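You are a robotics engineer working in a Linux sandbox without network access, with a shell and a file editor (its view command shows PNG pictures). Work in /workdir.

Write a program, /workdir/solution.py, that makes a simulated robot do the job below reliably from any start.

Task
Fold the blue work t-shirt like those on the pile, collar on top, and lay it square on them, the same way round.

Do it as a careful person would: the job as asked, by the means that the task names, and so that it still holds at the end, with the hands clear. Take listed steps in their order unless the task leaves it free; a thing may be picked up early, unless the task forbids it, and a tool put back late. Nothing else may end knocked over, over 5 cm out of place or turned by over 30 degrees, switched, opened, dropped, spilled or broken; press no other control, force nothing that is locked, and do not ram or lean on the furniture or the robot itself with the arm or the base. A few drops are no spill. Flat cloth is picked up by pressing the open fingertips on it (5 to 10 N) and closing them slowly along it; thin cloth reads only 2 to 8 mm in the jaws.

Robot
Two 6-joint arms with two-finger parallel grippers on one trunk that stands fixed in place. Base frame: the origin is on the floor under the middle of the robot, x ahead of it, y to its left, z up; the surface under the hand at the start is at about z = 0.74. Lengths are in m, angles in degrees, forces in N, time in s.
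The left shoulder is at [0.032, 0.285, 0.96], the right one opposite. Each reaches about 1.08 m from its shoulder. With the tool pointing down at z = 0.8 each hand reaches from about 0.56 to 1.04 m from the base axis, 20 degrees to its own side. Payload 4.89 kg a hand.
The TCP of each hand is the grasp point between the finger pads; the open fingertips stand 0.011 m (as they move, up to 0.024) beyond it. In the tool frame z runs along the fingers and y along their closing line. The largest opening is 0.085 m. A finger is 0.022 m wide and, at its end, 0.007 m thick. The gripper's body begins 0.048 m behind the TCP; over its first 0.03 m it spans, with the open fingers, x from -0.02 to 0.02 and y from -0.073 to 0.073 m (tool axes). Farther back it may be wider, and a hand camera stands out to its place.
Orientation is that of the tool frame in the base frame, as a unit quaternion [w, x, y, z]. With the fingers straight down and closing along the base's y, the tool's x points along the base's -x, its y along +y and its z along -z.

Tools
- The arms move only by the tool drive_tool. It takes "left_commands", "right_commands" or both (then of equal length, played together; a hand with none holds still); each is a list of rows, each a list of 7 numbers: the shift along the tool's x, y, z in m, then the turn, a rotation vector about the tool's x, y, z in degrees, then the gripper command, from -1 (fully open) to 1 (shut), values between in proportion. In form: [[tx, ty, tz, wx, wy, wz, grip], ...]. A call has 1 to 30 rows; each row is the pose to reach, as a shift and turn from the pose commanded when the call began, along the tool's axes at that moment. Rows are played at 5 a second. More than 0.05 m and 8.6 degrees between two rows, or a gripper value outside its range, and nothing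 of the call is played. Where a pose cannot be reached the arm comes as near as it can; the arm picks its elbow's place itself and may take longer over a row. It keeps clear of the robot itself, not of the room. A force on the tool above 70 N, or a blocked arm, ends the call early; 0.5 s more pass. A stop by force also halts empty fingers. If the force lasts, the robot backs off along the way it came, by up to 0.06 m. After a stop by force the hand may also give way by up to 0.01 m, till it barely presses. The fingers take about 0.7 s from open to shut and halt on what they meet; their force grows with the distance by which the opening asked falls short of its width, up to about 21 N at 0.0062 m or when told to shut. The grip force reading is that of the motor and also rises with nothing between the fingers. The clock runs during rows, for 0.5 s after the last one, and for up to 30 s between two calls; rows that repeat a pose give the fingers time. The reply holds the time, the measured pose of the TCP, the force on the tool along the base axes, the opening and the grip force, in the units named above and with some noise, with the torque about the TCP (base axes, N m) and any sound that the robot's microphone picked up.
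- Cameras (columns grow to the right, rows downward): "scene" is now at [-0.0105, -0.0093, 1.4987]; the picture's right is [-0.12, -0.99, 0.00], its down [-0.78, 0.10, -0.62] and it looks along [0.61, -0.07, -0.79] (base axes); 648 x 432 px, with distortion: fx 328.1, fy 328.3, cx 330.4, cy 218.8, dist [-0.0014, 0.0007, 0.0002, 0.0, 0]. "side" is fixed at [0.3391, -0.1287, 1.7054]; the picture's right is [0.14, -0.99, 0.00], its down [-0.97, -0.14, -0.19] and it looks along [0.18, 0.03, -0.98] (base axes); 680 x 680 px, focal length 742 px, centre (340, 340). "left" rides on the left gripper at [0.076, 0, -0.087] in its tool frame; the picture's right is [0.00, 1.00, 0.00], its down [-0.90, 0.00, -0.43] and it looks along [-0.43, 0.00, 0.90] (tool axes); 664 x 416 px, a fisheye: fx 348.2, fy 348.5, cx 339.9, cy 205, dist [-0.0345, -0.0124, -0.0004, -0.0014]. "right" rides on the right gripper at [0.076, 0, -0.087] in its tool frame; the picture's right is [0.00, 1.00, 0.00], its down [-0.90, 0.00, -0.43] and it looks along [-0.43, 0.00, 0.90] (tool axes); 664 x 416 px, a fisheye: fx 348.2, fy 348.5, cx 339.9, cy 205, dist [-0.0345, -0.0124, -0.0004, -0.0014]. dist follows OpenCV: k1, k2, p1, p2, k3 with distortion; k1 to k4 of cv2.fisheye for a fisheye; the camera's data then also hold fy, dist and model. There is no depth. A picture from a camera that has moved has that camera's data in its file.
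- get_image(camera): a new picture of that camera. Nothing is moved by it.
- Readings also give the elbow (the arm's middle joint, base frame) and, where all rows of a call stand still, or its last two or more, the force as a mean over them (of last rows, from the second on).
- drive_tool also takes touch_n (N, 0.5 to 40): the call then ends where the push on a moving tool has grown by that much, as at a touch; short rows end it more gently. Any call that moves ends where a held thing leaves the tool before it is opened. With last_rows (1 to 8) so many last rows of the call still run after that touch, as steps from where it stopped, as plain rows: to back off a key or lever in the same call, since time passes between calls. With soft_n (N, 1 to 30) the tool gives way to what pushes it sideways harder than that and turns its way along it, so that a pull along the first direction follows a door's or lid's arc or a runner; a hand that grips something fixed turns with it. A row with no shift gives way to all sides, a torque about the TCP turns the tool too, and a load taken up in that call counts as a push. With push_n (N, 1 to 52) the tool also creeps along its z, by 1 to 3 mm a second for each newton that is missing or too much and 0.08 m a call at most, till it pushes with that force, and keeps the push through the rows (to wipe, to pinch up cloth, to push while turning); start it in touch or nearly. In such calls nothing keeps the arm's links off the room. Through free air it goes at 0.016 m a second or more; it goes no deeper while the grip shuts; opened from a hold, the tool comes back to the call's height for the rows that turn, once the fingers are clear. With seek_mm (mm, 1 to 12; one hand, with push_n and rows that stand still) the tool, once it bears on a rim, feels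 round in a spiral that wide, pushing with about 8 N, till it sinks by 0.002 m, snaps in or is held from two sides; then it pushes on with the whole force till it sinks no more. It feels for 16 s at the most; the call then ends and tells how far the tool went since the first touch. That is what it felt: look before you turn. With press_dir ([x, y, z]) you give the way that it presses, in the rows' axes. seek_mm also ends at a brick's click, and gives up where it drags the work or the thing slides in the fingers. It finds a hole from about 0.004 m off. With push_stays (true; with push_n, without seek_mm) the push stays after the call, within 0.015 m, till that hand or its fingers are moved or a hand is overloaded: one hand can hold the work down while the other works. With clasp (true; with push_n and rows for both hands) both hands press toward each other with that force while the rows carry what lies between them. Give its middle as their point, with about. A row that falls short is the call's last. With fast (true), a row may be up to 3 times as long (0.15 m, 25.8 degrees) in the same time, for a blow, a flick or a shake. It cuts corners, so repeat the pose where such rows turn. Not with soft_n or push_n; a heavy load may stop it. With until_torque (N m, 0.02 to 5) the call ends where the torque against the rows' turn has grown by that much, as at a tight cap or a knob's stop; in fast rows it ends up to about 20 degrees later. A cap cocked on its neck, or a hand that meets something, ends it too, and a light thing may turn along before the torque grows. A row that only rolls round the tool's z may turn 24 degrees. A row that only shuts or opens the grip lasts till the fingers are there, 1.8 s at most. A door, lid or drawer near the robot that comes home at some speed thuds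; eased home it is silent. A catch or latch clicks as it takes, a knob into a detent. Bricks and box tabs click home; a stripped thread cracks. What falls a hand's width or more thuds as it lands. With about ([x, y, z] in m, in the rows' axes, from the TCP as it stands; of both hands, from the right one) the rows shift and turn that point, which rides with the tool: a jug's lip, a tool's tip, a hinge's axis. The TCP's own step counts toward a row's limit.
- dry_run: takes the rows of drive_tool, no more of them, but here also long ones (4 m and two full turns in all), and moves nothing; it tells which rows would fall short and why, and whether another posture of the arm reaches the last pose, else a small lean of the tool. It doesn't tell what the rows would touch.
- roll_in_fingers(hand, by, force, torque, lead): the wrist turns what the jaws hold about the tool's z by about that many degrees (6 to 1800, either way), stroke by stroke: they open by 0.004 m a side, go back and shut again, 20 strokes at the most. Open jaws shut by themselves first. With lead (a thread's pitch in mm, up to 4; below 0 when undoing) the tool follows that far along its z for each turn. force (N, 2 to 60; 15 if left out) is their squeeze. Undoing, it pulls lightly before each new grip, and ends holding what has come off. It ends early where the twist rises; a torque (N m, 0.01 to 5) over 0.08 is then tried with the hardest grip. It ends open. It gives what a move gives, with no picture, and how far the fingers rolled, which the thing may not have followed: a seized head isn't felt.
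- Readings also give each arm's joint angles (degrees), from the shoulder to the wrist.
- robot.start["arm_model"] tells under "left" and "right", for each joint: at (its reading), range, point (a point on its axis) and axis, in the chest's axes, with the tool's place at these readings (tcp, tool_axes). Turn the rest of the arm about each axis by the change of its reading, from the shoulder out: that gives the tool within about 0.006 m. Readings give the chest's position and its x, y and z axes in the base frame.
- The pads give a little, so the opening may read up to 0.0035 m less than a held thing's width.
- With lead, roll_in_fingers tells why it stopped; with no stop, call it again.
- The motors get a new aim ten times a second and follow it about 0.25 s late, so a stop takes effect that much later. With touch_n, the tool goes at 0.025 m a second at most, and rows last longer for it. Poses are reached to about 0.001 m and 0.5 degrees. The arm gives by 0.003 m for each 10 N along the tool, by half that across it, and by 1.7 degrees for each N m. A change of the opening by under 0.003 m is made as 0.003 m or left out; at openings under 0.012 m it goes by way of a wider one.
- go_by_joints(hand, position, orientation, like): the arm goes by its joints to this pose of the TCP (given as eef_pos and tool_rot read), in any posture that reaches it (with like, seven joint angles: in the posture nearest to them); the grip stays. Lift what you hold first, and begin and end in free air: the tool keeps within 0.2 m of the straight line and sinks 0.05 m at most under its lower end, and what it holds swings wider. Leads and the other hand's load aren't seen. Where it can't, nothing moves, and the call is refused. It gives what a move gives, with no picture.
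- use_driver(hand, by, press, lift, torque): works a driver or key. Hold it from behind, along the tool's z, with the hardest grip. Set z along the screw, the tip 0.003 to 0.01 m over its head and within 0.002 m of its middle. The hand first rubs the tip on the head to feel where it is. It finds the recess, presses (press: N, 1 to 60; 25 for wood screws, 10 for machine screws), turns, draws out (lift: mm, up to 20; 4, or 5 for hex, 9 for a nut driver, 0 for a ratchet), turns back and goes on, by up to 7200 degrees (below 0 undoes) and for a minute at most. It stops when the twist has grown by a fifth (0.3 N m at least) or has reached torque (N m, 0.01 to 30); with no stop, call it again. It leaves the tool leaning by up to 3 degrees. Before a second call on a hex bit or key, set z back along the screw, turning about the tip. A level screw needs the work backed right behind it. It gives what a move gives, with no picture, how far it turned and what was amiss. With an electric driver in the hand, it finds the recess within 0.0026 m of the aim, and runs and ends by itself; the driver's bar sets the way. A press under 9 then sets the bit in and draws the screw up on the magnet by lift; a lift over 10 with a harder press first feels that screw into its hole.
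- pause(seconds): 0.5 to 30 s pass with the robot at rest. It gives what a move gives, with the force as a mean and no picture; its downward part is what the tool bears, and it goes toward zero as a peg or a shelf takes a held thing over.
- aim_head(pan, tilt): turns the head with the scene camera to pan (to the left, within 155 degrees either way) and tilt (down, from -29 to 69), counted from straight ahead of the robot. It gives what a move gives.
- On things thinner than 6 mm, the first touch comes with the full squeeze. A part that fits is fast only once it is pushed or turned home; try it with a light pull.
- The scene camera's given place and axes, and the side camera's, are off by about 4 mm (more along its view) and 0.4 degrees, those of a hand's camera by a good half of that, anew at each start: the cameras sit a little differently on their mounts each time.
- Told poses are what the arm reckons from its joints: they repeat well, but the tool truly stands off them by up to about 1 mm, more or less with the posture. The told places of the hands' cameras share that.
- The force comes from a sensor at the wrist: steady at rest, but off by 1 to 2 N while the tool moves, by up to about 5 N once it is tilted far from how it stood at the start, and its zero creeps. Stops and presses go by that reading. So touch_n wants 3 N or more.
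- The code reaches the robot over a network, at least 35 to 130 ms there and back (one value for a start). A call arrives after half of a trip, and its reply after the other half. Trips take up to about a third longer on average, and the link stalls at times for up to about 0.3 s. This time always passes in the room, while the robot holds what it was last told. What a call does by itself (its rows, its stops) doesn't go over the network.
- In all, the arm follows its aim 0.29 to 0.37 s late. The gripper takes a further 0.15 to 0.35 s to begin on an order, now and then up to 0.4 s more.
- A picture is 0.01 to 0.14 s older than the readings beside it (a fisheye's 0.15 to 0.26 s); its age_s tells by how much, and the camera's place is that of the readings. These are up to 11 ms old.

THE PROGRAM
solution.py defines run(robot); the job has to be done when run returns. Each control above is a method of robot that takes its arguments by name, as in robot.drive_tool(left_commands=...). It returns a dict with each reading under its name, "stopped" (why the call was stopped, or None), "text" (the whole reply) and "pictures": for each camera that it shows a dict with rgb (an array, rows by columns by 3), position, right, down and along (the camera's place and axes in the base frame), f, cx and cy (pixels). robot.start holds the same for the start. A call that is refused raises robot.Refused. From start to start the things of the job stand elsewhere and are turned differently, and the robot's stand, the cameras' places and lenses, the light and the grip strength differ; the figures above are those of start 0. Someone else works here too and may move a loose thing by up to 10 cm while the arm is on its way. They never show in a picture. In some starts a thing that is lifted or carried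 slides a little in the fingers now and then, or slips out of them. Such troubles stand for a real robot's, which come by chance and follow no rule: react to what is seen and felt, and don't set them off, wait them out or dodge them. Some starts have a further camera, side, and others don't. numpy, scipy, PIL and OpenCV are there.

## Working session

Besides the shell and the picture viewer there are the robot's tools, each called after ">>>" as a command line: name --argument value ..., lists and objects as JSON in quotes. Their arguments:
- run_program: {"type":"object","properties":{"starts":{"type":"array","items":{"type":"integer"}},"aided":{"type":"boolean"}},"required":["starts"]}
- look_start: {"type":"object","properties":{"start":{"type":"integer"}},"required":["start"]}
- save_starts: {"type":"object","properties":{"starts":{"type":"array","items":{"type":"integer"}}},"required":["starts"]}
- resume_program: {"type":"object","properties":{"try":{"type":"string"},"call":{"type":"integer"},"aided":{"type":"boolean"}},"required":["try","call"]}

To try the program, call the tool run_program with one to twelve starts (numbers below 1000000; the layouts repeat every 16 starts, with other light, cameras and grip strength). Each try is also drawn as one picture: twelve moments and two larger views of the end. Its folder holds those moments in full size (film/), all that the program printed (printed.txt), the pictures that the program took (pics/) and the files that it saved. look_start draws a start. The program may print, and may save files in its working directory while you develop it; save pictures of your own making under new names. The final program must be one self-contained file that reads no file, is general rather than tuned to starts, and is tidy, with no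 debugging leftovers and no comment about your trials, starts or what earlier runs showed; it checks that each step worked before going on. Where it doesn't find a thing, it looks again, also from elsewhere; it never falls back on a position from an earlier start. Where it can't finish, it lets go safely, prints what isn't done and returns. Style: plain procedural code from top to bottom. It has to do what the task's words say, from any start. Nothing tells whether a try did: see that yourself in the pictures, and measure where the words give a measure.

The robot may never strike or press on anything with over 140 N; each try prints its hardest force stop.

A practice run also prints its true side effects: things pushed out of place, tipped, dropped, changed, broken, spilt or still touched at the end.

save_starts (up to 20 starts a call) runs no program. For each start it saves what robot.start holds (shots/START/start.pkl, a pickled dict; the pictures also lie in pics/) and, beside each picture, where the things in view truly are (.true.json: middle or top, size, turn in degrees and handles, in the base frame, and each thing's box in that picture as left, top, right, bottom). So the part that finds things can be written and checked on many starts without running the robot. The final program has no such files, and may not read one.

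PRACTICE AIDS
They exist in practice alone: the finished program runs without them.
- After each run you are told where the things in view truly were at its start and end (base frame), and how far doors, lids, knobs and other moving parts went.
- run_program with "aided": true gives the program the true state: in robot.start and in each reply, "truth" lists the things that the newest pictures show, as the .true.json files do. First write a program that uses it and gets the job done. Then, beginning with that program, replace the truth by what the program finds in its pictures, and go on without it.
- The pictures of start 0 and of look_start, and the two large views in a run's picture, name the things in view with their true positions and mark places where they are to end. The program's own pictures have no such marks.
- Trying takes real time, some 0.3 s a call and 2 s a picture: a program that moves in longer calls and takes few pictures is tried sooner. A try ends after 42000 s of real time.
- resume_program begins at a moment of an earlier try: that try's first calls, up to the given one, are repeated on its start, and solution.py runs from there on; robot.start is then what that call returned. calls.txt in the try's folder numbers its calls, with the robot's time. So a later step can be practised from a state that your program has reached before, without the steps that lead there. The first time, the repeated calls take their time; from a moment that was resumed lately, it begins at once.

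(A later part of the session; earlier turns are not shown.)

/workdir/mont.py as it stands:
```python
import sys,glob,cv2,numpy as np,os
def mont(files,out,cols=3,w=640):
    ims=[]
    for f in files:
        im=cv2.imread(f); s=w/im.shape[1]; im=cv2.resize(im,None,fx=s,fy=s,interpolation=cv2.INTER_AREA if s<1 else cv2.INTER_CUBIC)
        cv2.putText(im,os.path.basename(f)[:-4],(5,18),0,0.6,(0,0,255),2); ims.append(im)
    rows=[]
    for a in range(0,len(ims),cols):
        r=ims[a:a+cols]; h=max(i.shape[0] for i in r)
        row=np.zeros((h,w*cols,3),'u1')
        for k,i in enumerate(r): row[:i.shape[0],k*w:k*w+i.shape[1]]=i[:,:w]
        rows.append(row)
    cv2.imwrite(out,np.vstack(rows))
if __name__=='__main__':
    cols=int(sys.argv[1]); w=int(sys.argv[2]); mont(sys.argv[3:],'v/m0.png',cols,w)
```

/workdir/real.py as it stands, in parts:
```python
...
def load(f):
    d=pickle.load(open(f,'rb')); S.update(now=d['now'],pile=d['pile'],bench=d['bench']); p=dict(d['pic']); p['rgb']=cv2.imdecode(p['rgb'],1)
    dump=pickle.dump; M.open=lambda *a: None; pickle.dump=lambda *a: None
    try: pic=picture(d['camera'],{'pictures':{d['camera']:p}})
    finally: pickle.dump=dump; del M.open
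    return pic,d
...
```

```bash
cd /workdir && ls runs/024_start17 | grep '^d' | tr '\n' ' '; A=runs/024_start29; B=runs/024_start23; C=runs/024_start17; python3 mont.py 4 480 $A/d014_left_open.png $A/d015_right_open.png $A/d016_left_down.png $A/d017_right_down.png $B/d017_left_open.png $B/d018_right_open.png $B/d019_left_down.png $B/d020_right_down.png $A/d018_collar.png $B/d021_collar.png $B/d022_head_end.png $(ls $C/d*collar.png | tail -1)
```

```text
d001_tip.png d002_hem.png d003_collar.png d004_rough.png d005_flat.png d006_pulled.png d007_rolled.png d008_strip.png d009_pile.png d010_left_look.png d011_right_look.png d012_left_look.png d013_right_look.png d014_left_open.png d015_right_open.png d016_left_down.png d017_right_down.png d018_collar.png d019_pile.png d020_head_end.png d021_side_end.png 
```

View /workdir/v/m0.png

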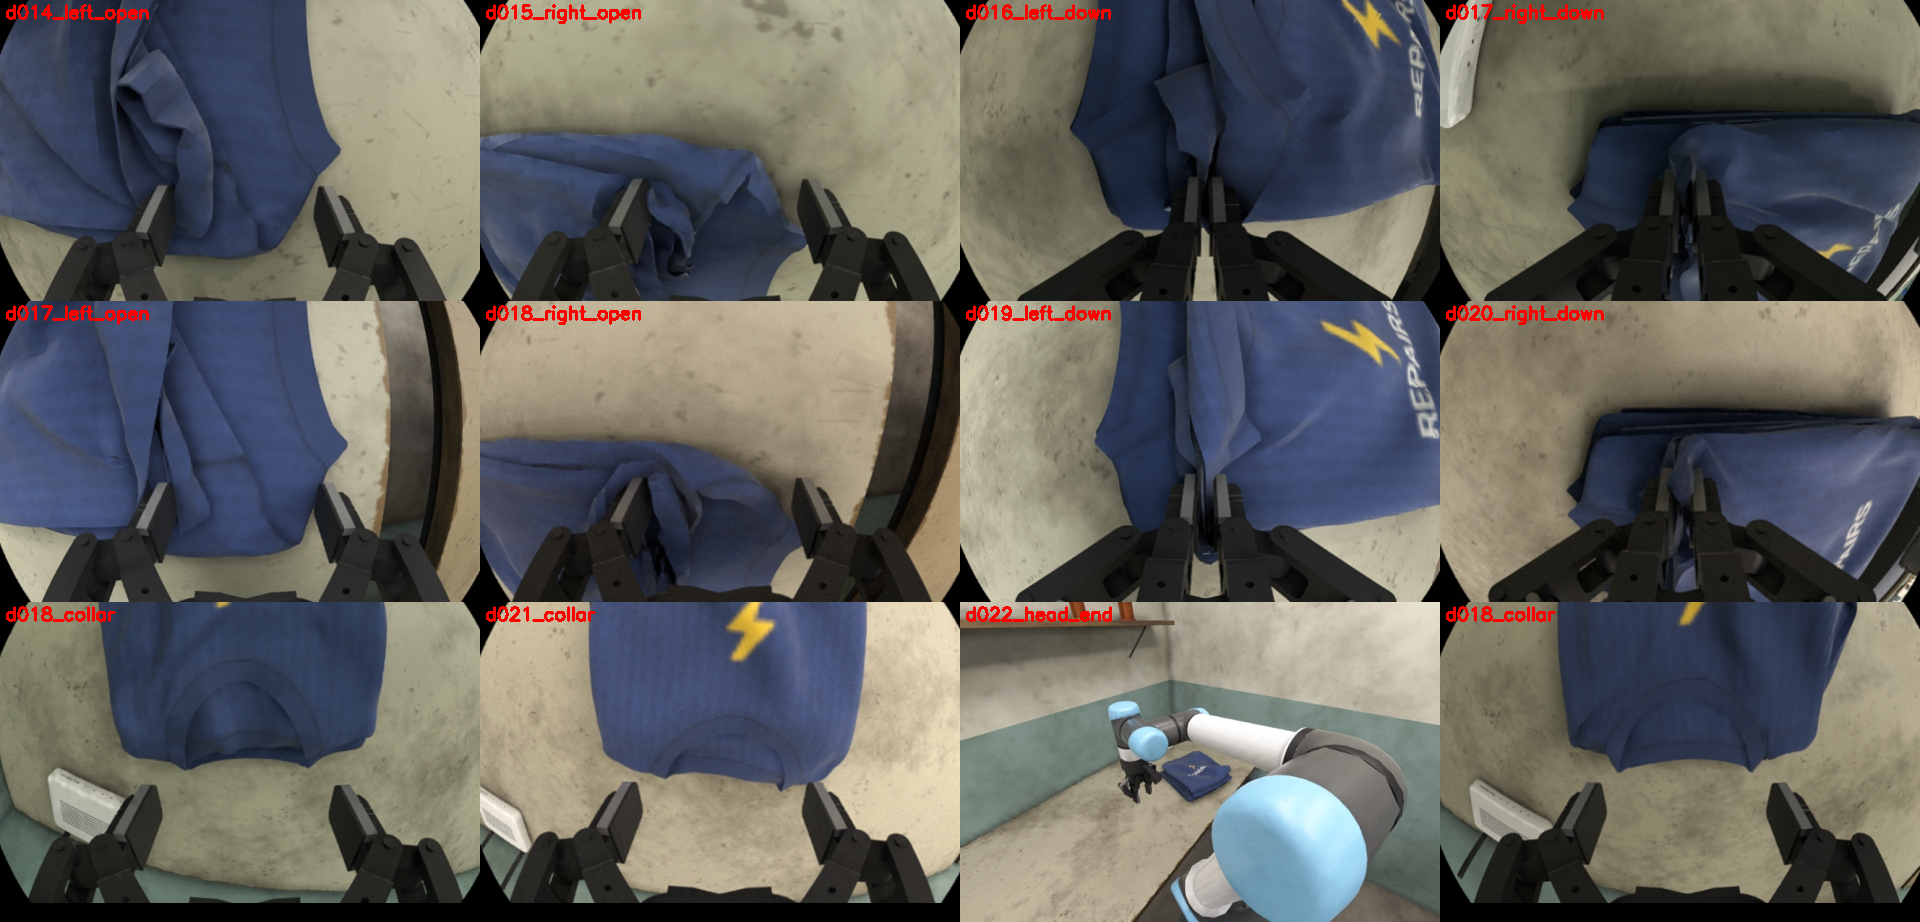

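```bash
cd /workdir && cut -c1-210 runs/024_start19/log.txt | grep -v '   pic' | awk '!(/truth/ && $0==p) {print} {p=$0}' | grep -v 'truth left' | sed 's/ real=[0-9]*//' | awk '/^t=9[0-9]/{f=1} f' | head -60; R=runs/024_start19; python3 mont.py 3 640 $R/d00[1-6]*.png
```

```text
t=91.1 n=5 | l [0.545 0.541 1.398] F[0.4, -3.7, -0.8] w=0.0042 | r [ 0.544 -0.257  1.401] F[-0.3, 4.2, -0.4] w=0.0042
   truth scene [[0.546, -0.258, 1.376], [0.533, 0.074, 1.106], [0.538, 0.542, 1.373], [0.593, 0.007, 0.94]] [0.576, 0.356, 1.073] 0.13 1.39
hanging 0.42 58 0.798
t=96.6 n=17 | l [1.006 0.623 0.883] F[0.5, -2.9, -1.2] w=0.0042 | r [ 1.005 -0.164  0.882] F[0.1, 4.3, -0.1] w=0.0034
   truth scene [[1.016, -0.163, 0.859], [0.839, 0.163, 0.754], [1.007, 0.626, 0.857], [0.681, 0.094, 0.75]] [0.812, 0.446, 0.742] 0.5 0.877
t=100.2 n=1 | l [1.006 0.624 0.884] F[-0.1, -0.6, -0.4] w=0.0042 | r [ 1.005 -0.164  0.881] F[-0.3, 1.7, 0.3] w=0.0452
t=102.5 n=8 | l [1.005 0.624 0.884] F[0.4, -0.8, -1.0] w=0.0042 | r [0.679 0.099 0.883] F[-0.4, 0.5, 0.2] w=0.0452
   truth right [[0.984, -0.105, 0.742], [0.84, 0.186, 0.755], [1.006, 0.627, 0.858], [0.696, 0.095, 0.75]] [0.799, 0.46, 0.742] 0.53 0.878
target right [0.678, 0.098] [1.0, 0.0] 0.1 -> [0.693, 0.125] [1.0, 0.024]
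t=104.6 n=6 | l [1.005 0.624 0.884] F[0.4, -0.1, -0.4] w=0.0042 | r [0.712 0.126 0.765] F[-2.1, -0.9, 9.0] w=0.0403
t=106.5 n=2 | l [1.005 0.624 0.884] F[0.1, -0.1, -0.5] w=0.0042 | r [0.712 0.126 0.767] F[-1.3, 0.5, 11.2] w=0.0049
t=109.9 n=13 | l [0.544 0.386 1.4  ] F[1.1, -0.6, -0.8] w=0.0042 | r [ 0.546 -0.189  1.396] F[-0.3, 1.1, -0.6] w=0.0046
   >> stopped in row 4 (left hand): the force on the tool changed by as much as was asked; the commanded pose now lies on the row's line, as far along as the tool got
t=113.1 n=7 | l [0.544 0.439 1.4  ] F[0.6, -3.5, -0.6] w=0.0042 | r [ 0.545 -0.241  1.397] F[-0.3, 3.8, -0.1] w=0.0049
   truth scene [[0.58, -0.136, 0.856], [0.566, 0.323, 0.887], [0.537, 0.44, 1.374], [0.523, -0.251, 1.367]] [0.554, 0.087, 1.269] 0.11 1.387
hanging 0.532 0 0.68
t=118.7 n=18 | l [1.093 0.505 0.929] F[-0.3, -2.4, -0.5] w=0.0042 | r [ 1.093 -0.164  0.93 ] F[0.6, 5.0, 0.2] w=0.0049
   truth scene [[0.729, -0.059, 0.742], [0.775, 0.403, 0.755], [1.104, 0.508, 0.904], [1.104, -0.165, 0.891]] [1.109, 0.162, 0.808] 0.56 0.936
hem? 0.455 0.002 0.01 [-0.104, -0.995] right False
t=122.7 n=1 | l [1.093 0.506 0.928] F[0.2, -0.1, -0.8] w=0.0448 | r [ 1.094 -0.164  0.929] F[1.0, 2.6, -0.3] w=0.0448
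t=125.0 n=8 | l [0.771 0.401 0.881] F[1.0, -0.6, 0.0] w=0.0448 | r [ 0.723 -0.05   0.883] F[-0.6, 0.7, 0.6] w=0.0448
   truth right [[0.746, -0.067, 0.742], [0.775, 0.404, 0.754], [1.099, 0.53, 0.763], [1.115, -0.099, 0.75]] [1.1, 0.224, 0.746] 0.59 0.804
target left [0.771, 0.402] [0.707, -0.707] 0.06 -> [0.778, 0.407] [0.654, -0.756]
target right [0.723, -0.05] [0.707, 0.707] 0.06 -> [0.744, -0.064] [0.687, 0.727]
t=127.0 n=5 | l [0.79  0.393 0.765] F[-1.4, 0.5, 8.4] w=0.0399 | r [ 0.757 -0.051  0.764] F[-1.2, -0.5, 8.8] w=0.0407
t=129.3 n=2 | l [0.79  0.393 0.767] F[-0.6, -1.7, 11.7] w=0.0042 | r [ 0.757 -0.049  0.766] F[0.1, 2.8, 10.4] w=0.0049
t=132.4 n=12 | l [0.544 0.249 1.394] F[0.3, -0.8, -0.6] w=0.0023 | r [ 0.546 -0.184  1.397] F[-0.4, 1.2, 0.1] w=0.0023
   >> stopped in row 2 (left hand): the force on the tool changed by as much as was asked; the commanded pose now lies on the row's line, as far along as the tool got
t=134.3 n=11 | l [0.545 0.271 1.395] F[0.3, -3.2, -0.2] w=0.0023 | r [ 0.546 -0.206  1.397] F[-0.7, 3.6, -0.4] w=0.0027
   truth scene [[0.527, -0.207, 1.375], [0.539, 0.271, 1.386], [0.556, 0.263, 0.819], [0.557, -0.217, 0.829]] [0.604, 0.028, 0.742] 0.13 1.387
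hanging 0.628 267 0.478
t=139.7 n=16 | l [1.074 0.376 1.059] F[0.5, -3.0, -0.9] w=0.0023 | r [ 1.076 -0.096  1.059] F[2.3, 4.9, -1.5] w=0.0027
   truth scene [[1.087, -0.087, 1.033], [1.076, 0.375, 1.049], [0.745, 0.351, 0.752], [0.781, -0.133, 0.757]] [0.676, 0.093, 0.742] 0.61 1.077
t=143.0 n=5 | l [0.971 0.367 0.819] F[0.9, -0.2, 0.2] w=0.0023 | r [ 0.969 -0.086  0.819] F[-0.1, 1.9, 0.0] w=0.0023
t=144.5 n=1 | l [0.971 0.366 0.82 ] F[1.0, 0.5, 0.3] w=0.0452 | r [ 0.969 -0.086  0.82 ] F[-0.1, 1.3, 0.0] w=0.0023
t=145.6 n=2 | l [0.911 0.367 0.899] F[0.4, 0.0, -0.3] w=0.0452 | r [ 0.949 -0.186  0.851] F[-0.2, 1.9, 0.2] w=0.0023
t=148.1 n=8 | l [ 0.701 -0.053  0.883] F[0.4, 0.1, -0.1] w=0.0452 | r [ 0.949 -0.186  0.851] F[-0.2, 1.5, 0.1] w=0.0023
target left [0.701, -0.051] [0.872, 0.49] 0 -> [0.703, -0.05] [0.872, 0.49]
t=149.9 n=5 | l [ 0.716 -0.043  0.765] F[-1.1, 0.7, 7.4] w=0.0403 | r [ 0.949 -0.186  0.851] F[-0.1, 1.6, 0.0] w=0.0023
t=151.7 n=2 | l [ 0.717 -0.044  0.767] F[1.2, -1.2, 11.4] w=0.0034 | r [ 0.949 -0.186  0.851] F[-0.2, 1.6, 0.1] w=0.0023
t=154.9 n=13 | l [0.544 0.415 1.402] F[0.9, -1.5, -0.8] w=0.0027 | r [ 0.543 -0.19   1.39 ] F[-0.1, 1.3, -0.1] w=0.0023
   >> stopped in row 2 (right hand): the force on the tool changed by as much as was asked; the commanded pose now lies on the row's line, as far along as the tool got
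t=157.0 n=6 | l [0.544 0.441 1.404] F[0.4, -3.8, -1.1] w=0.0027 | r [ 0.545 -0.216  1.39 ] F[-0.2, 3.9, 0.1] w=0.0027
   truth scene [[0.532, -0.229, 1.368], [0.635, -0.128, 0.968], [0.564, 0.397, 0.885], [0.527, 0.307, 1.212]] [0.53, 0.475, 1.255] 0.12 1.39
hanging 0.52 0 0.656
t=162.7 n=18 | l [1.016 0.538 0.806] F[0.4, -4.8, -0.6] w=0.0027 | r [ 1.058 -0.126  0.803] F[0.6, 7.3, 0.1] w=0.0027
t=164.8 n=7 | l [1.025 0.528 0.775] F[0.2, -0.5, 0.0] w=0.0027 | r [ 0.946 -0.094  0.776] F[0.3, 2.0, 0.7] w=0.0023
t=167.1 n=1 | l [1.025 0.528 0.775] F[0.3, -0.1, 0.0] w=0.0448 | r [ 0.946 -0.095  0.775] F[0.1, 1.1, 0.4] w=0.0448
t=170.8 n=15 | l [0.809 0.381 1.009] F[1.0, 0.0, -0.2] w=0.0847 | r [ 0.81  -0.207  1.01 ] F[0.1, 0.6, 0.3] w=0.0847
   truth right [[0.937, -0.087, 0.742], [0.789, -0.101, 0.742], [0.568, 0.411, 0.741], [0.902, 0.376, 0.748]] [0.919, 0.553, 0.742] 0.69 0.793
far [0.136, 0.135, 0.129, 0.123, 0.12, 0.114, 0.06]
side [0.915, 0.569, -82.302] guess [0.889, 0.572, -90.0] faults [0.0, -0.974, 0.622, 0.77, 2.0] face False 0.002
t=173.3 n=5 | l [0.773 0.518 0.882] F[0.6, 0.2, -0.4] w=0.0448 | r [ 0.864 -0.119  0.881] F[-0.5, 0.6, 0.3] w=0.0448
   truth right [[0.937, -0.087, 0.742], [0.789, -0.101, 0.742], [0.568, 0.411, 0.741], [0.902, 0.376, 0.748]] [0.919, 0.553, 0.742] 0.69 0.793
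target left [0.773, 0.517] [-0.213, -0.977] 0 -> [0.778, 0.54] [-0.213, -0.977]
target right [0.864, -0.119] [-0.134, 0.991] 0 -> [0.859, -0.08] [-0.134, 0.991]
t=175.6 n=6 | l [0.776 0.526 0.765] F[0.3, -0.1, 6.3] w=0.0399 | r [ 0.858 -0.066  0.765] F[-0.5, 0.2, 6.7] w=0.0399
t=177.3 n=2 | l [0.777 0.526 0.767] F[3.2, -0.1, 11.5] w=0.0042 | r [ 0.858 -0.066  0.767] F[-0.4, 0.9, 10.7] w=0.0046
t=180.6 n=13 | l [0.547 0.407 1.445] F[0.7, -0.5, -1.2] w=0.003 | r [ 0.544 -0.19   1.345] F[-0.3, 1.0, -0.2] w=0.0034
   >> stopped in row 3 (left hand): the force on the tool changed by as much as was asked; the commanded pose now lies on the row's line, as far along as the tool got
```

View /workdir/v/m0.png

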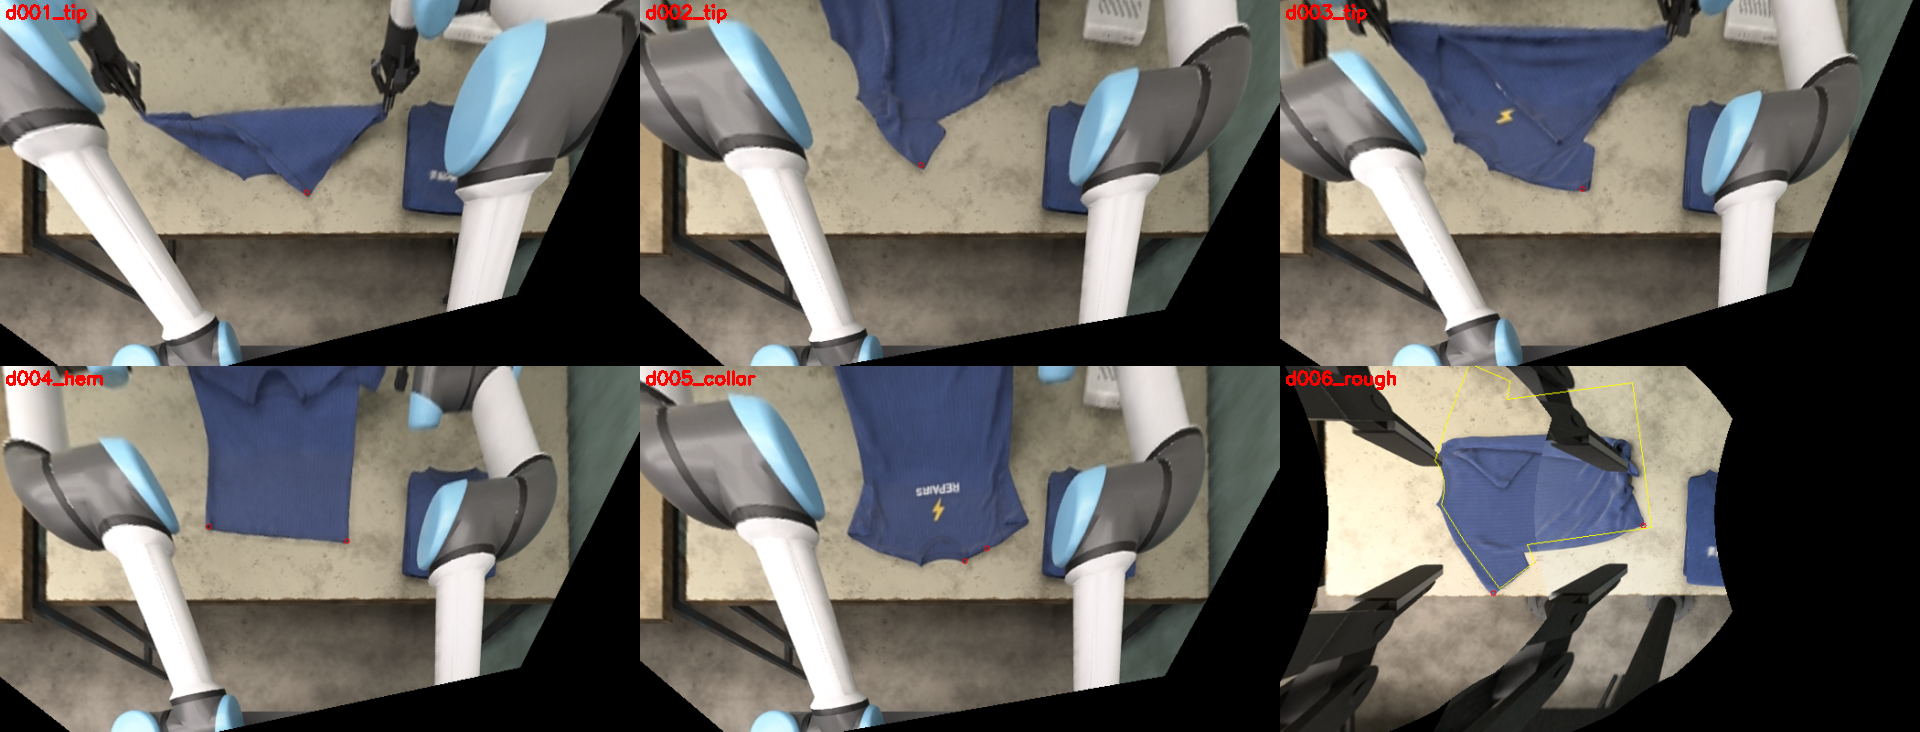

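```bash
cd /workdir && cut -c1-210 runs/024_start19/log.txt | awk '!(/truth/ && $0==p) {print} {p=$0}' | grep -v 'truth left' | sed 's/ real=[0-9]*//' | awk '/^t=180/{f=1} f' | head -22; python3 - <<'E'
import pickle,cv2,numpy as np
for n in ['p034_scene','p035_left','p036_right']:
    d=pickle.load(open(f'runs/024_start19/{n}.pkl','rb')); im=cv2.imdecode(d['pic']['rgb'],1)[...,::-1]; cv2.imwrite(f'v/{n}.png',im)
E
python3 mont.py 3 640 v/p034_scene.png v/p035_left.png v/p036_right.png; for r in 017_start3 014_start3 013_start3 017_start14; do echo == $r; grep -B7 '^side ' runs/$r/log.txt | grep -E '^t=|^side|truth right' | sed 's/ real=[0-9]*//; s/F\[[^]]*\]//g' | cut -c1-170 | tail -8; done
```

```text
t=180.6 n=13 | l [0.547 0.407 1.445] F[0.7, -0.5, -1.2] w=0.003 | r [ 0.544 -0.19   1.345] F[-0.3, 1.0, -0.2] w=0.0034
   >> stopped in row 3 (left hand): the force on the tool changed by as much as was asked; the commanded pose now lies on the row's line, as far along as the tool got
t=183.1 n=7 | l [0.546 0.444 1.448] F[0.2, 0.0, -0.3] w=0.0019 | r [ 0.545 -0.226  1.348] F[-0.3, 0.5, 0.1] w=0.0019
   truth scene [[0.587, -0.397, 0.78], [0.514, -0.242, 0.872], [0.479, -0.051, 0.475], [0.543, -0.009, 0.702]] [0.477, 0.131, 0.741] 0.18 0.939
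   pic 34 scene
hanging 0.704 0 0.67
t=189.1 n=21 | l [1.049 0.539 0.802] F[0.3, -0.1, -0.9] w=0.0 | r [ 1.046 -0.129  0.799] F[0.9, 2.8, -0.3] w=0.0
t=191.4 n=4 | l [1.061 0.524 0.771] F[0.5, -0.4, -0.8] w=0.0 | r [ 1.049 -0.124  0.771] F[1.0, 2.2, -0.5] w=0.0
t=193.1 n=1 | l [1.061 0.525 0.774] F[0.4, -0.3, 2.0] w=0.0452 | r [ 1.049 -0.124  0.773] F[1.5, 2.9, 2.3] w=0.0448
t=195.4 n=7 | l [0.851 0.383 1.008] F[0.5, 0.4, -0.4] w=0.0847 | r [ 0.851 -0.208  1.008] F[0.2, 0.5, 0.3] w=0.0847
   pic 35 left
   truth right [[0.46, -0.354, 0.01], [0.451, -0.274, 0.002], [0.492, -0.098, 0.001], [0.481, -0.024, 0.051]] [0.411, 0.073, 0.017] 0.32 0.06
   pic 36 right
TROUBLE the shirt did not come to lie open
t=198.9 n=8 | l [0.419 0.619 1.051] F[0.8, -0.1, 0.0] w=0.0448 | r [ 0.421 -0.401  1.051] F[-0.1, 1.0, 0.2] w=0.0448
   truth scene [[0.46, -0.354, 0.01], [0.451, -0.274, 0.002], [0.492, -0.098, 0.001], [0.481, -0.024, 0.051]] [0.411, 0.073, 0.017] 0.32 0.06
   pic 37 scene
   truth scene [[0.46, -0.354, 0.01], [0.451, -0.274, 0.002], [0.492, -0.098, 0.001], [0.481, -0.024, 0.051]] [0.411, 0.073, 0.017] 0.32 0.06
   pic 38 scene
   truth scene [[0.46, -0.354, 0.01], [0.451, -0.274, 0.002], [0.492, -0.098, 0.001], [0.481, -0.024, 0.051]] [0.411, 0.073, 0.017] 0.32 0.06
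   pic 39 scene
TROUBLE the shirt is not in sight
== 017_start3
t=189.7 n=7 | l [0.954 0.5   0.776]  w=0.0019 | r [ 1.024 -0.134  0.772]  w=0.0031
t=191.9 n=1 | l [0.954 0.5   0.776]  w=0.0453 | r [ 1.024 -0.134  0.774]  w=0.0453
t=195.6 n=15 | l [0.814 0.605 1.01 ]  w=0.0853 | r [0.813 0.016 1.008]  w=0.0853
   truth right [[0.75, 0.497, 0.742], [0.942, 0.491, 0.745], [0.913, 0.009, 0.748], [0.57, -0.009, 0.741]] [0.921, -0.15, 0.742] 0.7 0.773
side [0.912, -0.162, 83.982] guess [0.893, -0.175, 90.0] faults [0.463, -1.068, 0.3, -0.501] face False
== 014_start3
== 013_start3
== 017_start14
t=179.3 n=7 | l [0.9   0.38  0.777]  w=0.0024 | r [ 0.978 -0.236  0.775]  w=0.0036
t=181.1 n=1 | l [0.899 0.38  0.777]  w=0.0451 | r [ 0.978 -0.236  0.775]  w=0.0456
t=184.8 n=15 | l [0.758 0.5   1.01 ]  w=0.0852 | r [ 0.757 -0.09   1.009]  w=0.0852
   truth right [[0.657, 0.4, 0.742], [0.88, 0.363, 0.759], [0.867, -0.097, 0.753], [0.507, -0.127, 0.742]] [0.859, -0.263, 0.742] 0.72 0.772
side [0.854, -0.28, 86.367] guess [0.838, -0.28, 90.0] faults [0.597, -0.337, 0.072, -0.303] face False
```

```bash
cd /workdir && for d in runs/01[1-9]_* runs/02*; do n=$(grep -c 'left the tool' $d/log.txt); [ $n -gt 0 ] && { echo "== $d $n"; grep -A1 'left the tool' $d/log.txt | grep '^t=' | sed 's/ real=[0-9]*//; s/F\[[^]]*\]//g' | head -4; }; done 2>/dev/null | head -70; grep -h 'TROUBLE' runs/021*/log.txt
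```

```text
== runs/011_start13 1
t=21.0 n=12 | l [0.42  0.619 1.05 ]  w=0.0452 | r [ 0.502 -0.049  1.035]  w=0.0
== runs/011_start14 1
t=16.4 n=5 | l [0.42  0.619 1.05 ]  w=0.0451 | r [ 0.654 -0.209  0.768]  w=0.0408
== runs/013_start11 1
t=149.7 n=11 | l [0.656 0.379 0.998]  w=0.0035 | r [ 0.491 -0.133  0.981]  w=0.0
== runs/013_start14 1
t=16.6 n=5 | l [0.42 0.62 1.05]  w=0.0451 | r [ 0.654 -0.209  0.767]  w=0.0408
== runs/014_start14 1
t=16.1 n=5 | l [0.42 0.62 1.05]  w=0.0451 | r [ 0.653 -0.208  0.767]  w=0.0413
== runs/017_start11 1
t=74.9 n=11 | l [0.523 0.298 0.946]  w=0.0032 | r [ 0.506 -0.098  0.944]  w=0.0
== runs/017_start14 1
t=293.6 n=5 | l [0.424 0.62  1.053]  w=0.0451 | r [ 0.681 -0.4    0.809]  w=0.0792
== runs/017_start9 1
t=316.8 n=5 | l [0.422 0.62  1.047]  w=0.0449 | r [ 0.661 -0.381  0.817]  w=0.0792
== runs/019_start9 1
t=313.8 n=5 | l [0.421 0.62  1.052]  w=0.0449 | r [ 0.661 -0.38   0.83 ]  w=0.0799
== runs/020_start9 1
t=314.7 n=5 | l [0.42 0.62 1.05]  w=0.0449 | r [ 0.661 -0.382  0.809]  w=0.0796
== runs/021_start0 1
t=132.1 n=13 | l [0.607 0.348 1.001]  w=0.0045 | r [ 0.632 -0.278  1.   ]  w=0.0
== runs/021_start13 1
t=18.6 n=14 | l [0.42 0.62 1.05]  w=0.0452 | r [ 0.492 -0.074  0.972]  w=0.0
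== runs/024_start23 1
t=359.5 n=5 | l [0.42 0.62 1.05]  w=0.0452 | r [ 0.619 -0.699  0.811]  w=0.0804
== runs/024_start25 1
t=282.1 n=7 | l [0.503 0.342 1.407]  w=0.0 | r [ 0.5   -0.344  1.391]  w=0.0025
TROUBLE the shirt does not lie square on the pile
TROUBLE the shirt could not be opened up
```

```bash
cd /workdir && grep -E '^hanging|^hem\?|^no |^side|TROUBLE|^target|^tips' runs/024_start25/log.txt | cut -c1-150; R=runs/024_start25; python3 mont.py 4 480 $R/d00[1-9]*.png $R/d01[0-2]*.png
```

```text
tips [(-136, 67), (179, 79), (-151, 26), (161, 68), (-84, 17), (-64, 25), (-4, 82), (139, 22), (4, 106), (-43, 8), (121, 8), (90, 29), (66, 43), (26, 
target right [0.491, -0.13] [0.998, -0.064] 0.02 -> [0.492, -0.13] [0.997, -0.079]
hanging 0.728 0 0.0
target left [0.598, 0.12] [0.0, -1.0] 0.1 -> [0.587, 0.118] [0.009, -1.0]
hanging 0.38 0 0.711
target right [0.46, 0.037] [1.0, 0.0] 0.1 -> [0.454, 0.042] [0.958, 0.286]
hanging 0.532 19 0.57
hem? 0.426 0.007 0.036 [-0.032, -0.999] right False
target left [0.55, 0.206] [0.707, -0.707] 0.06 -> [0.546, 0.201] [0.529, -0.848]
target right [0.537, -0.22] [0.707, 0.707] 0.06 -> [0.522, -0.227] [0.683, 0.73]
hanging 0.604 0 0.424
no shoulder [0.496, 0.05] [0.519, -0.031]
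target right [0.501, 0.057] [1.0, 0.0] 0.1 -> [0.488, 0.039] [0.986, 0.165]
hanging 0.32 0 0.705
target left [0.493, 0.016] [1.0, 0.0] 0.1 -> [0.481, -0.012] [0.965, -0.264]
hanging 0.608 177 0.46
hem? 0.449 0.006 0.018 [-0.227, -0.974] left False
target left [0.627, 0.234] [0.707, -0.707] 0.06 -> [0.615, 0.23] [0.556, -0.831]
target right [0.525, -0.203] [0.707, 0.707] 0.06 -> [0.518, -0.206] [0.868, 0.496]
hanging 0.656 0 0.459
hem? 0.498 0.011 0.108 [0.061, -0.998] left False
target left [0.561, -0.121] [0.928, 0.373] 0 -> [0.533, -0.132] [0.928, 0.373]
hanging 0.78 0 0.0
target left [0.709, 0.131] [0.0, -1.0] 0.1 -> [0.703, 0.137] [-0.247, -0.969]
hanging 0.476 0 0.831
hem? 0.469 0.018 0.058 [-0.337, -0.941] left False
target right [0.525, -0.022] [1.0, 0.0] 0.1 -> [0.526, 0.017] [1.0, 0.01]
hanging 0.54 0 0.68
hem? 0.467 0.002 0.007 [-0.041, -0.999] right False
target left [0.543, 0.241] [0.707, -0.707] 0.06 -> [0.507, 0.241] [0.762, -0.648]
target right [0.524, -0.226] [0.707, 0.707] 0.06 -> [0.546, -0.237] [0.638, 0.77]
hanging 0.668 0 0.49
hem? 0.452 0.01 0.075 [-0.049, -0.999] left False
target left [0.559, -0.105] [0.945, 0.328] 0 -> [0.525, -0.116] [0.945, 0.328]
hanging 0.808 0 0.0
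target left [0.533, 0.165] [0.0, -1.0] 0.1 -> [0.514, 0.164] [0.232, -0.973]
hanging 0.444 0 0.836
target right [0.487, -0.015] [1.0, 0.0] 0.1 -> [0.489, -0.01] [0.999, 0.053]
hanging 0.508 0 0.715
hem? 0.47 0.004 0.007 [-0.079, -0.997] right False
target left [0.539, 0.282] [0.707, -0.707] 0.06 -> [0.55, 0.286] [0.624, -0.781]
target right [0.502, -0.186] [0.707, 0.707] 0.06 -> [0.493, -0.194] [0.752, 0.66]
TROUBLE the shirt could not be opened up
```

View /workdir/v/m0.png

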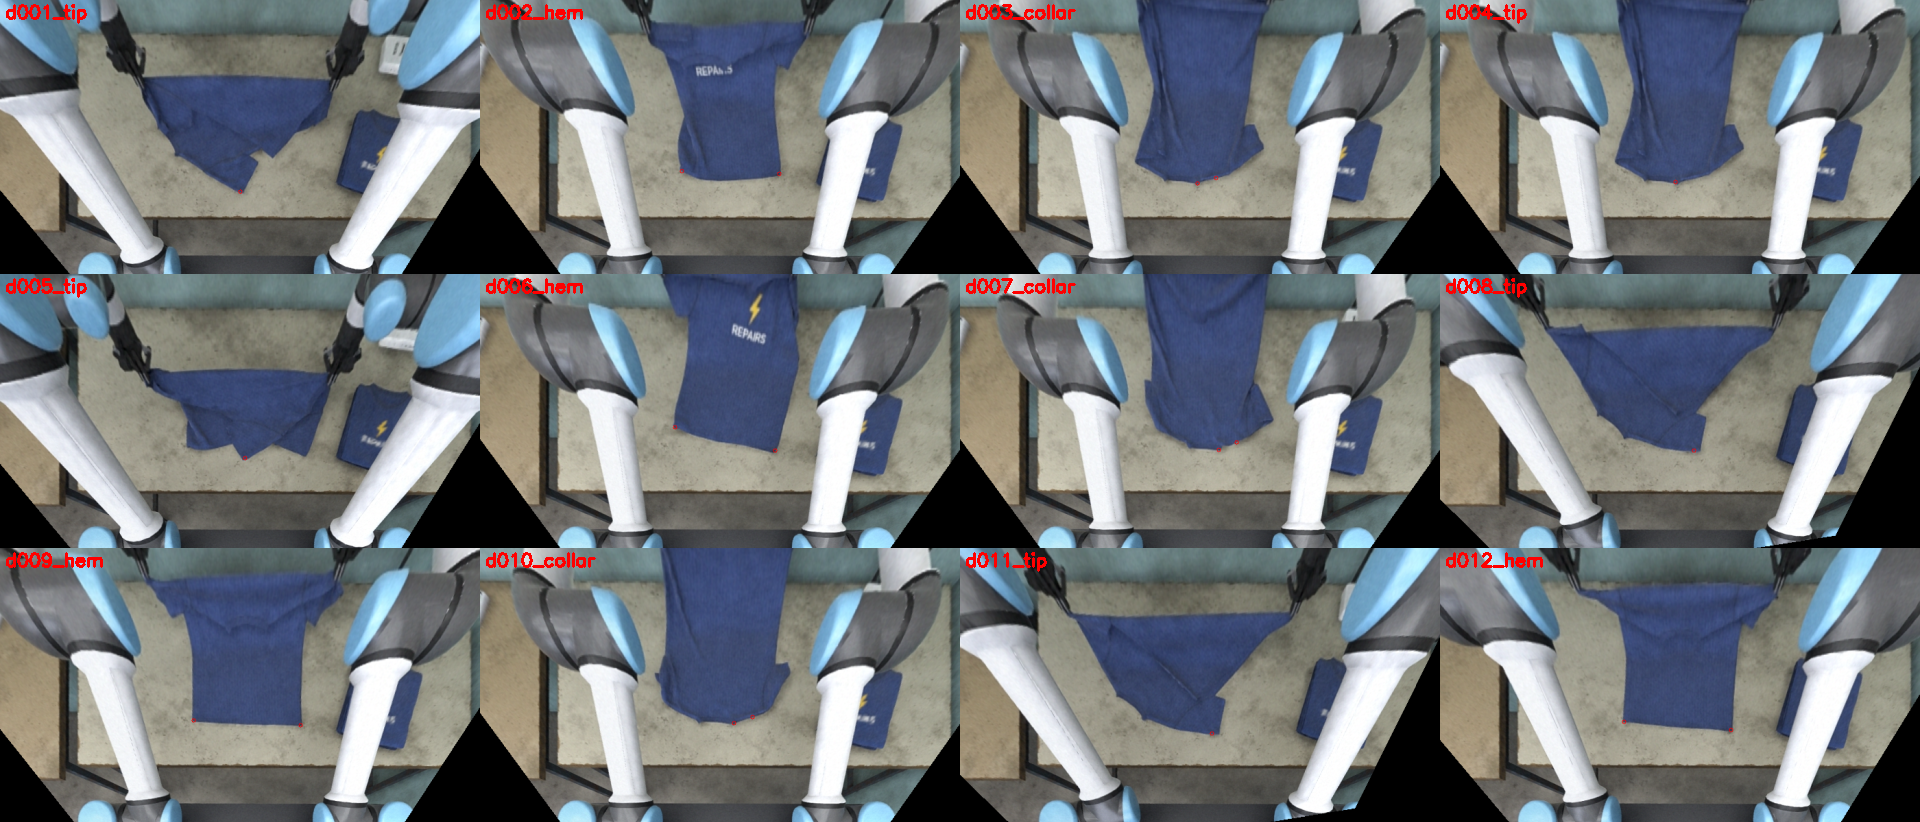

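```bash
cd /workdir && cut -c1-210 runs/024_start25/log.txt | grep -v '   pic' | sed 's/ real=[0-9]*//' | grep -B6 -A9 -E 'target left \[0.561|target left \[0.559'; echo; for d in runs/021* runs/024*; do echo -n "$d: "; awk '/^t=/{if (m && $0 ~ /n=/) {print; m=0}} /force on the tool changed/{m=1}' $d/log.txt | sed -E 's/.*t=([0-9.]+).*l \[[^]]*\] F\[[^,]*, ([^,]*),[^]]*\] w=([0-9.]+).*F\[[^,]*, ([^,]*),[^]]*\] w=([0-9.]+)/(\2,\3|\4,\5)/' | tr '\n' ' '; echo; done
```

```text
hem? 0.498 0.011 0.108 [0.061, -0.998] left False
t=170.4 n=4 | l [0.926 0.218 0.82 ] F[0.0, -3.1, 0.0] w=0.0032 | r [ 0.926 -0.22   0.82 ] F[0.1, 2.6, -0.3] w=0.0025
t=171.9 n=1 | l [0.925 0.219 0.82 ] F[-0.2, -0.4, -0.2] w=0.0452 | r [ 0.926 -0.221  0.82 ] F[0.1, -0.1, -0.6] w=0.0025
t=173.2 n=2 | l [0.866 0.219 0.9  ] F[0.2, -0.2, 0.3] w=0.0452 | r [ 0.905 -0.32   0.85 ] F[0.0, 0.4, -0.7] w=0.0025
t=176.6 n=8 | l [ 0.562 -0.121  0.884] F[0.4, -0.4, -0.4] w=0.0452 | r [ 0.905 -0.32   0.849] F[0.1, -0.1, -0.6] w=0.0025
   truth left [[0.895, 0.117, 0.752], [0.884, -0.32, 0.832], [0.604, -0.255, 0.757], [0.775, 0.168, 0.741]] [0.529, 0.024, 0.742] 0.64 0.837
target left [0.561, -0.121] [0.928, 0.373] 0 -> [0.533, -0.132] [0.928, 0.373]
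t=178.5 n=5 | l [ 0.547 -0.127  0.764] F[-1.7, 0.4, 6.5] w=0.0405 | r [ 0.905 -0.32   0.85 ] F[-0.2, 0.6, -0.6] w=0.0025
t=180.3 n=2 | l [ 0.547 -0.127  0.766] F[0.0, -0.6, 10.0] w=0.0047 | r [ 0.905 -0.32   0.85 ] F[-0.1, 0.0, -0.7] w=0.0025
t=183.7 n=13 | l [0.505 0.301 1.405] F[-0.6, -2.1, -0.6] w=0.004 | r [ 0.502 -0.305  1.392] F[0.1, 1.0, -1.1] w=0.0025
   >> stopped in row 2 (right hand): the force on the tool changed by as much as was asked; the commanded pose now lies on the row's line, as far along as the tool got
t=186.0 n=6 | l [0.504 0.33  1.407] F[0.0, 0.0, -0.3] w=0.0025 | r [ 0.502 -0.333  1.391] F[0.0, 0.1, -1.0] w=0.0025
   truth scene [[0.392, -0.277, 0.923], [0.487, -0.349, 1.375], [0.393, -0.342, 0.817], [0.497, -0.316, 0.741]] [0.588, -0.27, 0.742] 0.09 1.38
t=189.8 n=1 | l [0.504 0.33  1.407] F[0.1, -0.4, -0.6] w=0.0452 | r [ 0.501 -0.333  1.392] F[-0.4, 0.1, -1.4] w=0.0025
t=194.0 n=17 | l [0.417 0.621 1.051] F[0.1, -0.4, -0.2] w=0.0452 | r [ 0.551 -0.02   1.56 ] F[3.5, 3.4, -2.1] w=0.0025
   truth scene [[0.539, -0.073, 1.097], [0.545, -0.019, 1.537], [0.513, -0.018, 0.982], [0.663, 0.056, 0.755]] [0.536, 0.077, 0.831] 0.09 1.55
--
hem? 0.452 0.01 0.075 [-0.049, -0.999] left False
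t=267.1 n=4 | l [0.93  0.231 0.82 ] F[0.1, -0.8, -0.3] w=0.0032 | r [ 0.93  -0.231  0.82 ] F[0.3, 1.2, -0.7] w=0.0032
t=268.7 n=1 | l [0.93  0.232 0.82 ] F[-0.2, -0.3, -0.1] w=0.0452 | r [ 0.93  -0.231  0.82 ] F[0.2, 0.3, -0.5] w=0.0025
t=269.9 n=2 | l [0.87  0.232 0.899] F[0.3, -0.2, -0.4] w=0.0452 | r [ 0.909 -0.33   0.85 ] F[0.1, -0.1, -0.4] w=0.0025
t=272.4 n=8 | l [ 0.558 -0.104  0.882] F[0.0, -0.3, 0.0] w=0.0452 | r [ 0.909 -0.331  0.85 ] F[0.0, 0.4, -0.1] w=0.0025
   truth left [[0.884, 0.129, 0.745], [0.893, -0.331, 0.837], [0.674, -0.223, 0.741], [0.772, 0.284, 0.741]] [0.534, 0.057, 0.742] 0.69 0.839
target left [0.559, -0.105] [0.945, 0.328] 0 -> [0.525, -0.116] [0.945, 0.328]
t=274.3 n=5 | l [ 0.539 -0.111  0.764] F[-0.4, 0.8, 7.4] w=0.0408 | r [ 0.909 -0.331  0.85 ] F[-0.2, 0.5, -0.5] w=0.0025
t=276.2 n=2 | l [ 0.539 -0.113  0.766] F[0.0, -0.4, 10.4] w=0.0053 | r [ 0.909 -0.331  0.85 ] F[-0.3, 0.4, -0.5] w=0.0025
t=279.9 n=13 | l [0.503 0.3   1.406] F[0.3, -1.3, -1.5] w=0.0045 | r [ 0.5   -0.303  1.391] F[0.2, 0.8, -0.9] w=0.0025
   >> stopped in row 3 (left hand): the held thing left the tool; the commanded pose is now the measured one
t=282.1 n=7 | l [0.503 0.342 1.407] F[0.1, -0.8, -0.1] w=0.0 | r [ 0.5   -0.344  1.391] F[-0.1, -0.3, -1.7] w=0.0025
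t=285.9 n=4 | l [0.5   0.42  1.408] F[-0.4, -0.6, -0.7] w=0.0 | r [ 0.5   -0.42   1.391] F[0.1, 0.1, -1.4] w=0.0025
t=287.5 n=1 | l [0.5   0.42  1.408] F[-0.1, -0.5, -0.5] w=0.0447 | r [ 0.5   -0.42   1.391] F[0.0, 0.4, -1.3] w=0.0025
t=292.8 n=18 | l [0.42  0.619 1.05 ] F[0.1, -0.6, 0.0] w=0.0447 | r [ 0.552 -0.02   1.562] F[3.1, 3.6, -1.8] w=0.0025
   truth scene [[0.509, -0.016, 1.084], [0.547, -0.012, 1.545], [0.596, -0.058, 0.983], [0.563, 0.07, 0.754]] [0.541, 0.027, 0.834] 0.08 1.553

runs/021_start0: (-3.3,0.0036|3.1,0.0045) (-3.6,0.0036|3.8,0.0039) (-5.1,0.0036|5.2,0.0024) (-4.0,0.0033|4.3,0.0024) (-3.8,0.0033|4.5,0.0051) (-3.2,0.0039|3.8,0.0057) (-3.1,0.0039|3.9,0.0021) (-4.5,0.0024|4.7,0.0036) (-5.6,0.0036|6.2,0.0039) (-3.0,0.0033|3.4,0.0033) (-2.5,0.0036|3.6,0.0036) 
runs/021_start13: (-3.6,0.0064|3.1,0.0036) (-4.5,0.0064|3.3,0.0036) (-5.7,0.0036|5.6,0.0044) (-4.8,0.0036|5.4,0.004) (-3.2,0.0028|3.8,0.0032) (-4.6,0.002|4.0,0.0044) (-4.7,0.0036|4.6,0.0048) (-3.5,0.0032|3.4,0.0044) (-3.5,0.0044|4.0,0.0036) (-4.4,0.0036|4.1,0.0036) (-3.6,0.0024|2.9,0.0036) (-3.5,0.0032|3.4,0.0036) (-5.1,0.0028|4.9,0.004) 
runs/021_start2: (-4.5,0.0036|3.4,0.0027) (-4.1,0.0036|3.4,0.0036) (-4.0,0.0036|2.9,0.0032) (-5.2,0.0036|3.7,0.0032) (-4.4,0.0041|3.2,0.002) (-4.5,0.0036|3.4,0.002) (-5.4,0.0036|3.7,0.0036) (-4.2,0.002|4.2,0.0041) (-4.2,0.0041|3.6,0.0036) (-2.9,0.0036|2.3,0.0041) (-4.0,0.0036|3.1,0.0032) 
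runs/021_start5: (-3.6,0.0048|3.8,0.0039) (-4.2,0.0048|4.2,0.0037) (-3.2,0.0039|3.1,0.0021) (-3.4,0.0039|4.2,0.0021) (-2.5,0.0039|3.1,0.0039) 
runs/024_start17: (-2.9,0.0032|4.4,0.0043) (-3.5,0.0032|4.4,0.0035) (-2.7,0.0035|3.8,0.0032) (-3.3,0.0041|4.2,0.0032) (-2.6,0.0032|3.8,0.0049) 
runs/024_start19: (-4.2,0.0042|3.9,0.0023) (-3.3,0.0042|3.7,0.0034) (-3.7,0.0042|4.2,0.0042) (-3.5,0.0042|3.8,0.0049) (-3.2,0.0023|3.6,0.0027) (-3.8,0.0027|3.9,0.0027) (0.0,0.0019|0.5,0.0019) 
runs/024_start23: (-2.9,0.0044|3.7,0.004) (-4.3,0.0044|4.6,0.0036) (-2.5,0.0052|3.3,0.0027) (0.6,0.0|-0.3,0.0027) (-4.0,0.0048|4.6,0.0036) (-3.1,0.0044|2.8,0.0036) (-4.0,0.0036|4.5,0.0032) (-4.1,0.0032|4.7,0.0027) (-3.1,0.004|3.3,0.004) 
runs/024_start25: (-4.6,0.004|4.2,0.004) (-4.3,0.004|3.9,0.0035) (-4.8,0.0047|4.5,0.0027) (-4.1,0.0053|3.9,0.0047) (-4.1,0.0035|3.1,0.0035) (-5.6,0.004|4.7,0.0025) (0.0,0.0025|0.1,0.0025) (-4.7,0.0045|3.9,0.0025) (-4.3,0.0035|4.0,0.0045) (-4.4,0.0032|3.5,0.0035) (-4.4,0.0055|3.7,0.0025) (-4.3,0.0053|3.7,0.0035) 
runs/024_start29: (-3.6,0.0044|3.5,0.0035) (-2.5,0.0044|2.5,0.0035) (-4.1,0.0035|3.1,0.0029) (-4.3,0.0035|3.1,0.0029) (-4.2,0.0033|3.7,0.0035) (-0.3,0.0449|-0.2,0.0803) (-0.3,0.0449|0.1,0.0803) 
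```

```bash
cd /workdir && for r in 021_start13 021_start0 021_start2 024_start23; do echo "== $r"; grep -E '^hanging|^hem\?|^no |^side|TROUBLE' runs/$r/log.txt | cut -c1-130 | sed 's/guess \[[^]]*\]//' | tr '\n' ';'; echo; done; R=runs/021_start13; python3 mont.py 4 480 $(ls $R/d*.png | grep -v _end | head -16)
```

```text
== 021_start13
hanging 0.724 0 0.0;hanging 0.312 0 0.695;hanging 0.508 67 0.56;hanging 0.696 0 0.488;hem? 0.425 0.009 0.083 [-0.084, -0.996] left False;hanging 0.328 0 0.747;hanging 0.48 0 0.682;hanging 0.696 130 0.475;hem? 0.476 0.017 0.103 [-0.021, -1.0] right False;hanging 0.344 0 0.765;hanging 0.448 0 0.667;hanging 0.704 0 0.449;hem? 0.442 0.015 0.088 [-0.161, -0.987] left False;hanging 0.32 0 0.733;hanging 0.444 0 0.668;hanging 0.68 158 0.458;hem? 0.452 0.015 0.095 [-0.023, -1.0] right False;hanging 0.332 0 0.748;TROUBLE the shirt could not be opened up;
== 021_start0
hanging 0.7 0 0.0;hanging 0.428 0 0.705;hanging 0.508 0 0.622;hem? 0.456 0.003 0.021 [-0.157, -0.988] right False;hanging 0.592 0 0.478;hanging 0.492 76 0.655;side [0.81, 0.412, -86.609]  faults [0.12, -0.182, 0.12, 0.339, 2.0] face True 0.003;hanging 0.744 0 0.0;hanging 0.396 0 0.718;hanging 0.468 230 0.602;hanging 0.56 0 0.539;hem? 0.394 0.002 0.026 [-0.204, -0.979] right False;hanging 0.636 164 0.402;hanging 0.496 0 0.63;side [0.747, 0.383, -76.981]  faults [0.0, -2.038, 1.043, 1.302, 2.0] face False 0.001;hanging 0.444 48 0.657;side [0.792, 0.401, -90.187]  faults [0.0, -0.358, 0.617, -0.019, 0.64] face True 0.002;hanging 0.428 0 0.654;side [0.805, 0.412, -89.285]  faults [0.0, -0.099, 0.872, 0.072, 0.32] face False 0.002;TROUBLE the shirt does not lie square on the pile;
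== 021_start2
hanging 0.724 0 0.0;hanging 0.412 0 0.705;hanging 0.536 89 0.541;hem? 0.431 0.004 0.047 [-0.144, -0.99] right False;hanging 0.604 0 0.45;hanging 0.5 53 0.653;side [0.792, 0.458, -84.715]  faults [0.381, -3.66, 0.447, 0.528, 2.0] face True 0.003;hanging 0.748 0 0.0;hanging 0.404 0 0.761;hanging 0.64 117 0.454;hanging 0.496 0 0.71;hem? 0.466 0.002 0.014 [-0.026, -1.0] right False;hanging 0.612 201 0.487;hanging 0.508 0 0.668;side [0.788, 0.457, -82.392]  faults [0.0, -0.234, 0.308, 0.761, 2.0] face False 0.002;hanging 0.472 36 0.659;side [0.792, 0.46, -88.212]  faults [0.0, 0.195, 0.511, 0.179, 0.48] face True 0.002;hanging 0.464 0 0.652;side [0.807, 0.475, -89.414]  faults [0.0, 0.095, 0.508, 0.059, 0.56] face False 0.002;
== 024_start23
hanging 0.732 0 0.0;hanging 0.432 0 0.713;hanging 0.54 87 0.583;hem? 0.399 0.007 0.037 [-0.204, -0.979] right False;hanging 0.612 0 0.476;hanging 0.852 0 0.0;hanging 0.468 0 0.835;hem? 0.327 0.003 0.012 [-0.199, -0.98] left False;hanging 0.512 0 0.702;hem? 0.466 0.003 0.006 [-0.039, -0.999] right False;hanging 0.632 0 0.477;hanging 0.504 39 0.663;side [0.813, 0.377, -88.117]  faults [0.789, 0.089, 0.191, 0.188, 2.0] face True 0.003;hanging 0.472 13 0.659;side [0.805, 0.367, -87.864]  faults [0.255, 0.457, 0.431, 0.214, 0.84] face False 0.003;no grasp {'left': (array([ 0.72788273, -0.33524351]), array([-0.00579928,  0.99998318]), 0), 'right': (array([ 0.51148274, -0.3364;TROUBLE the collar does not lie over that of the shirt below;
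```

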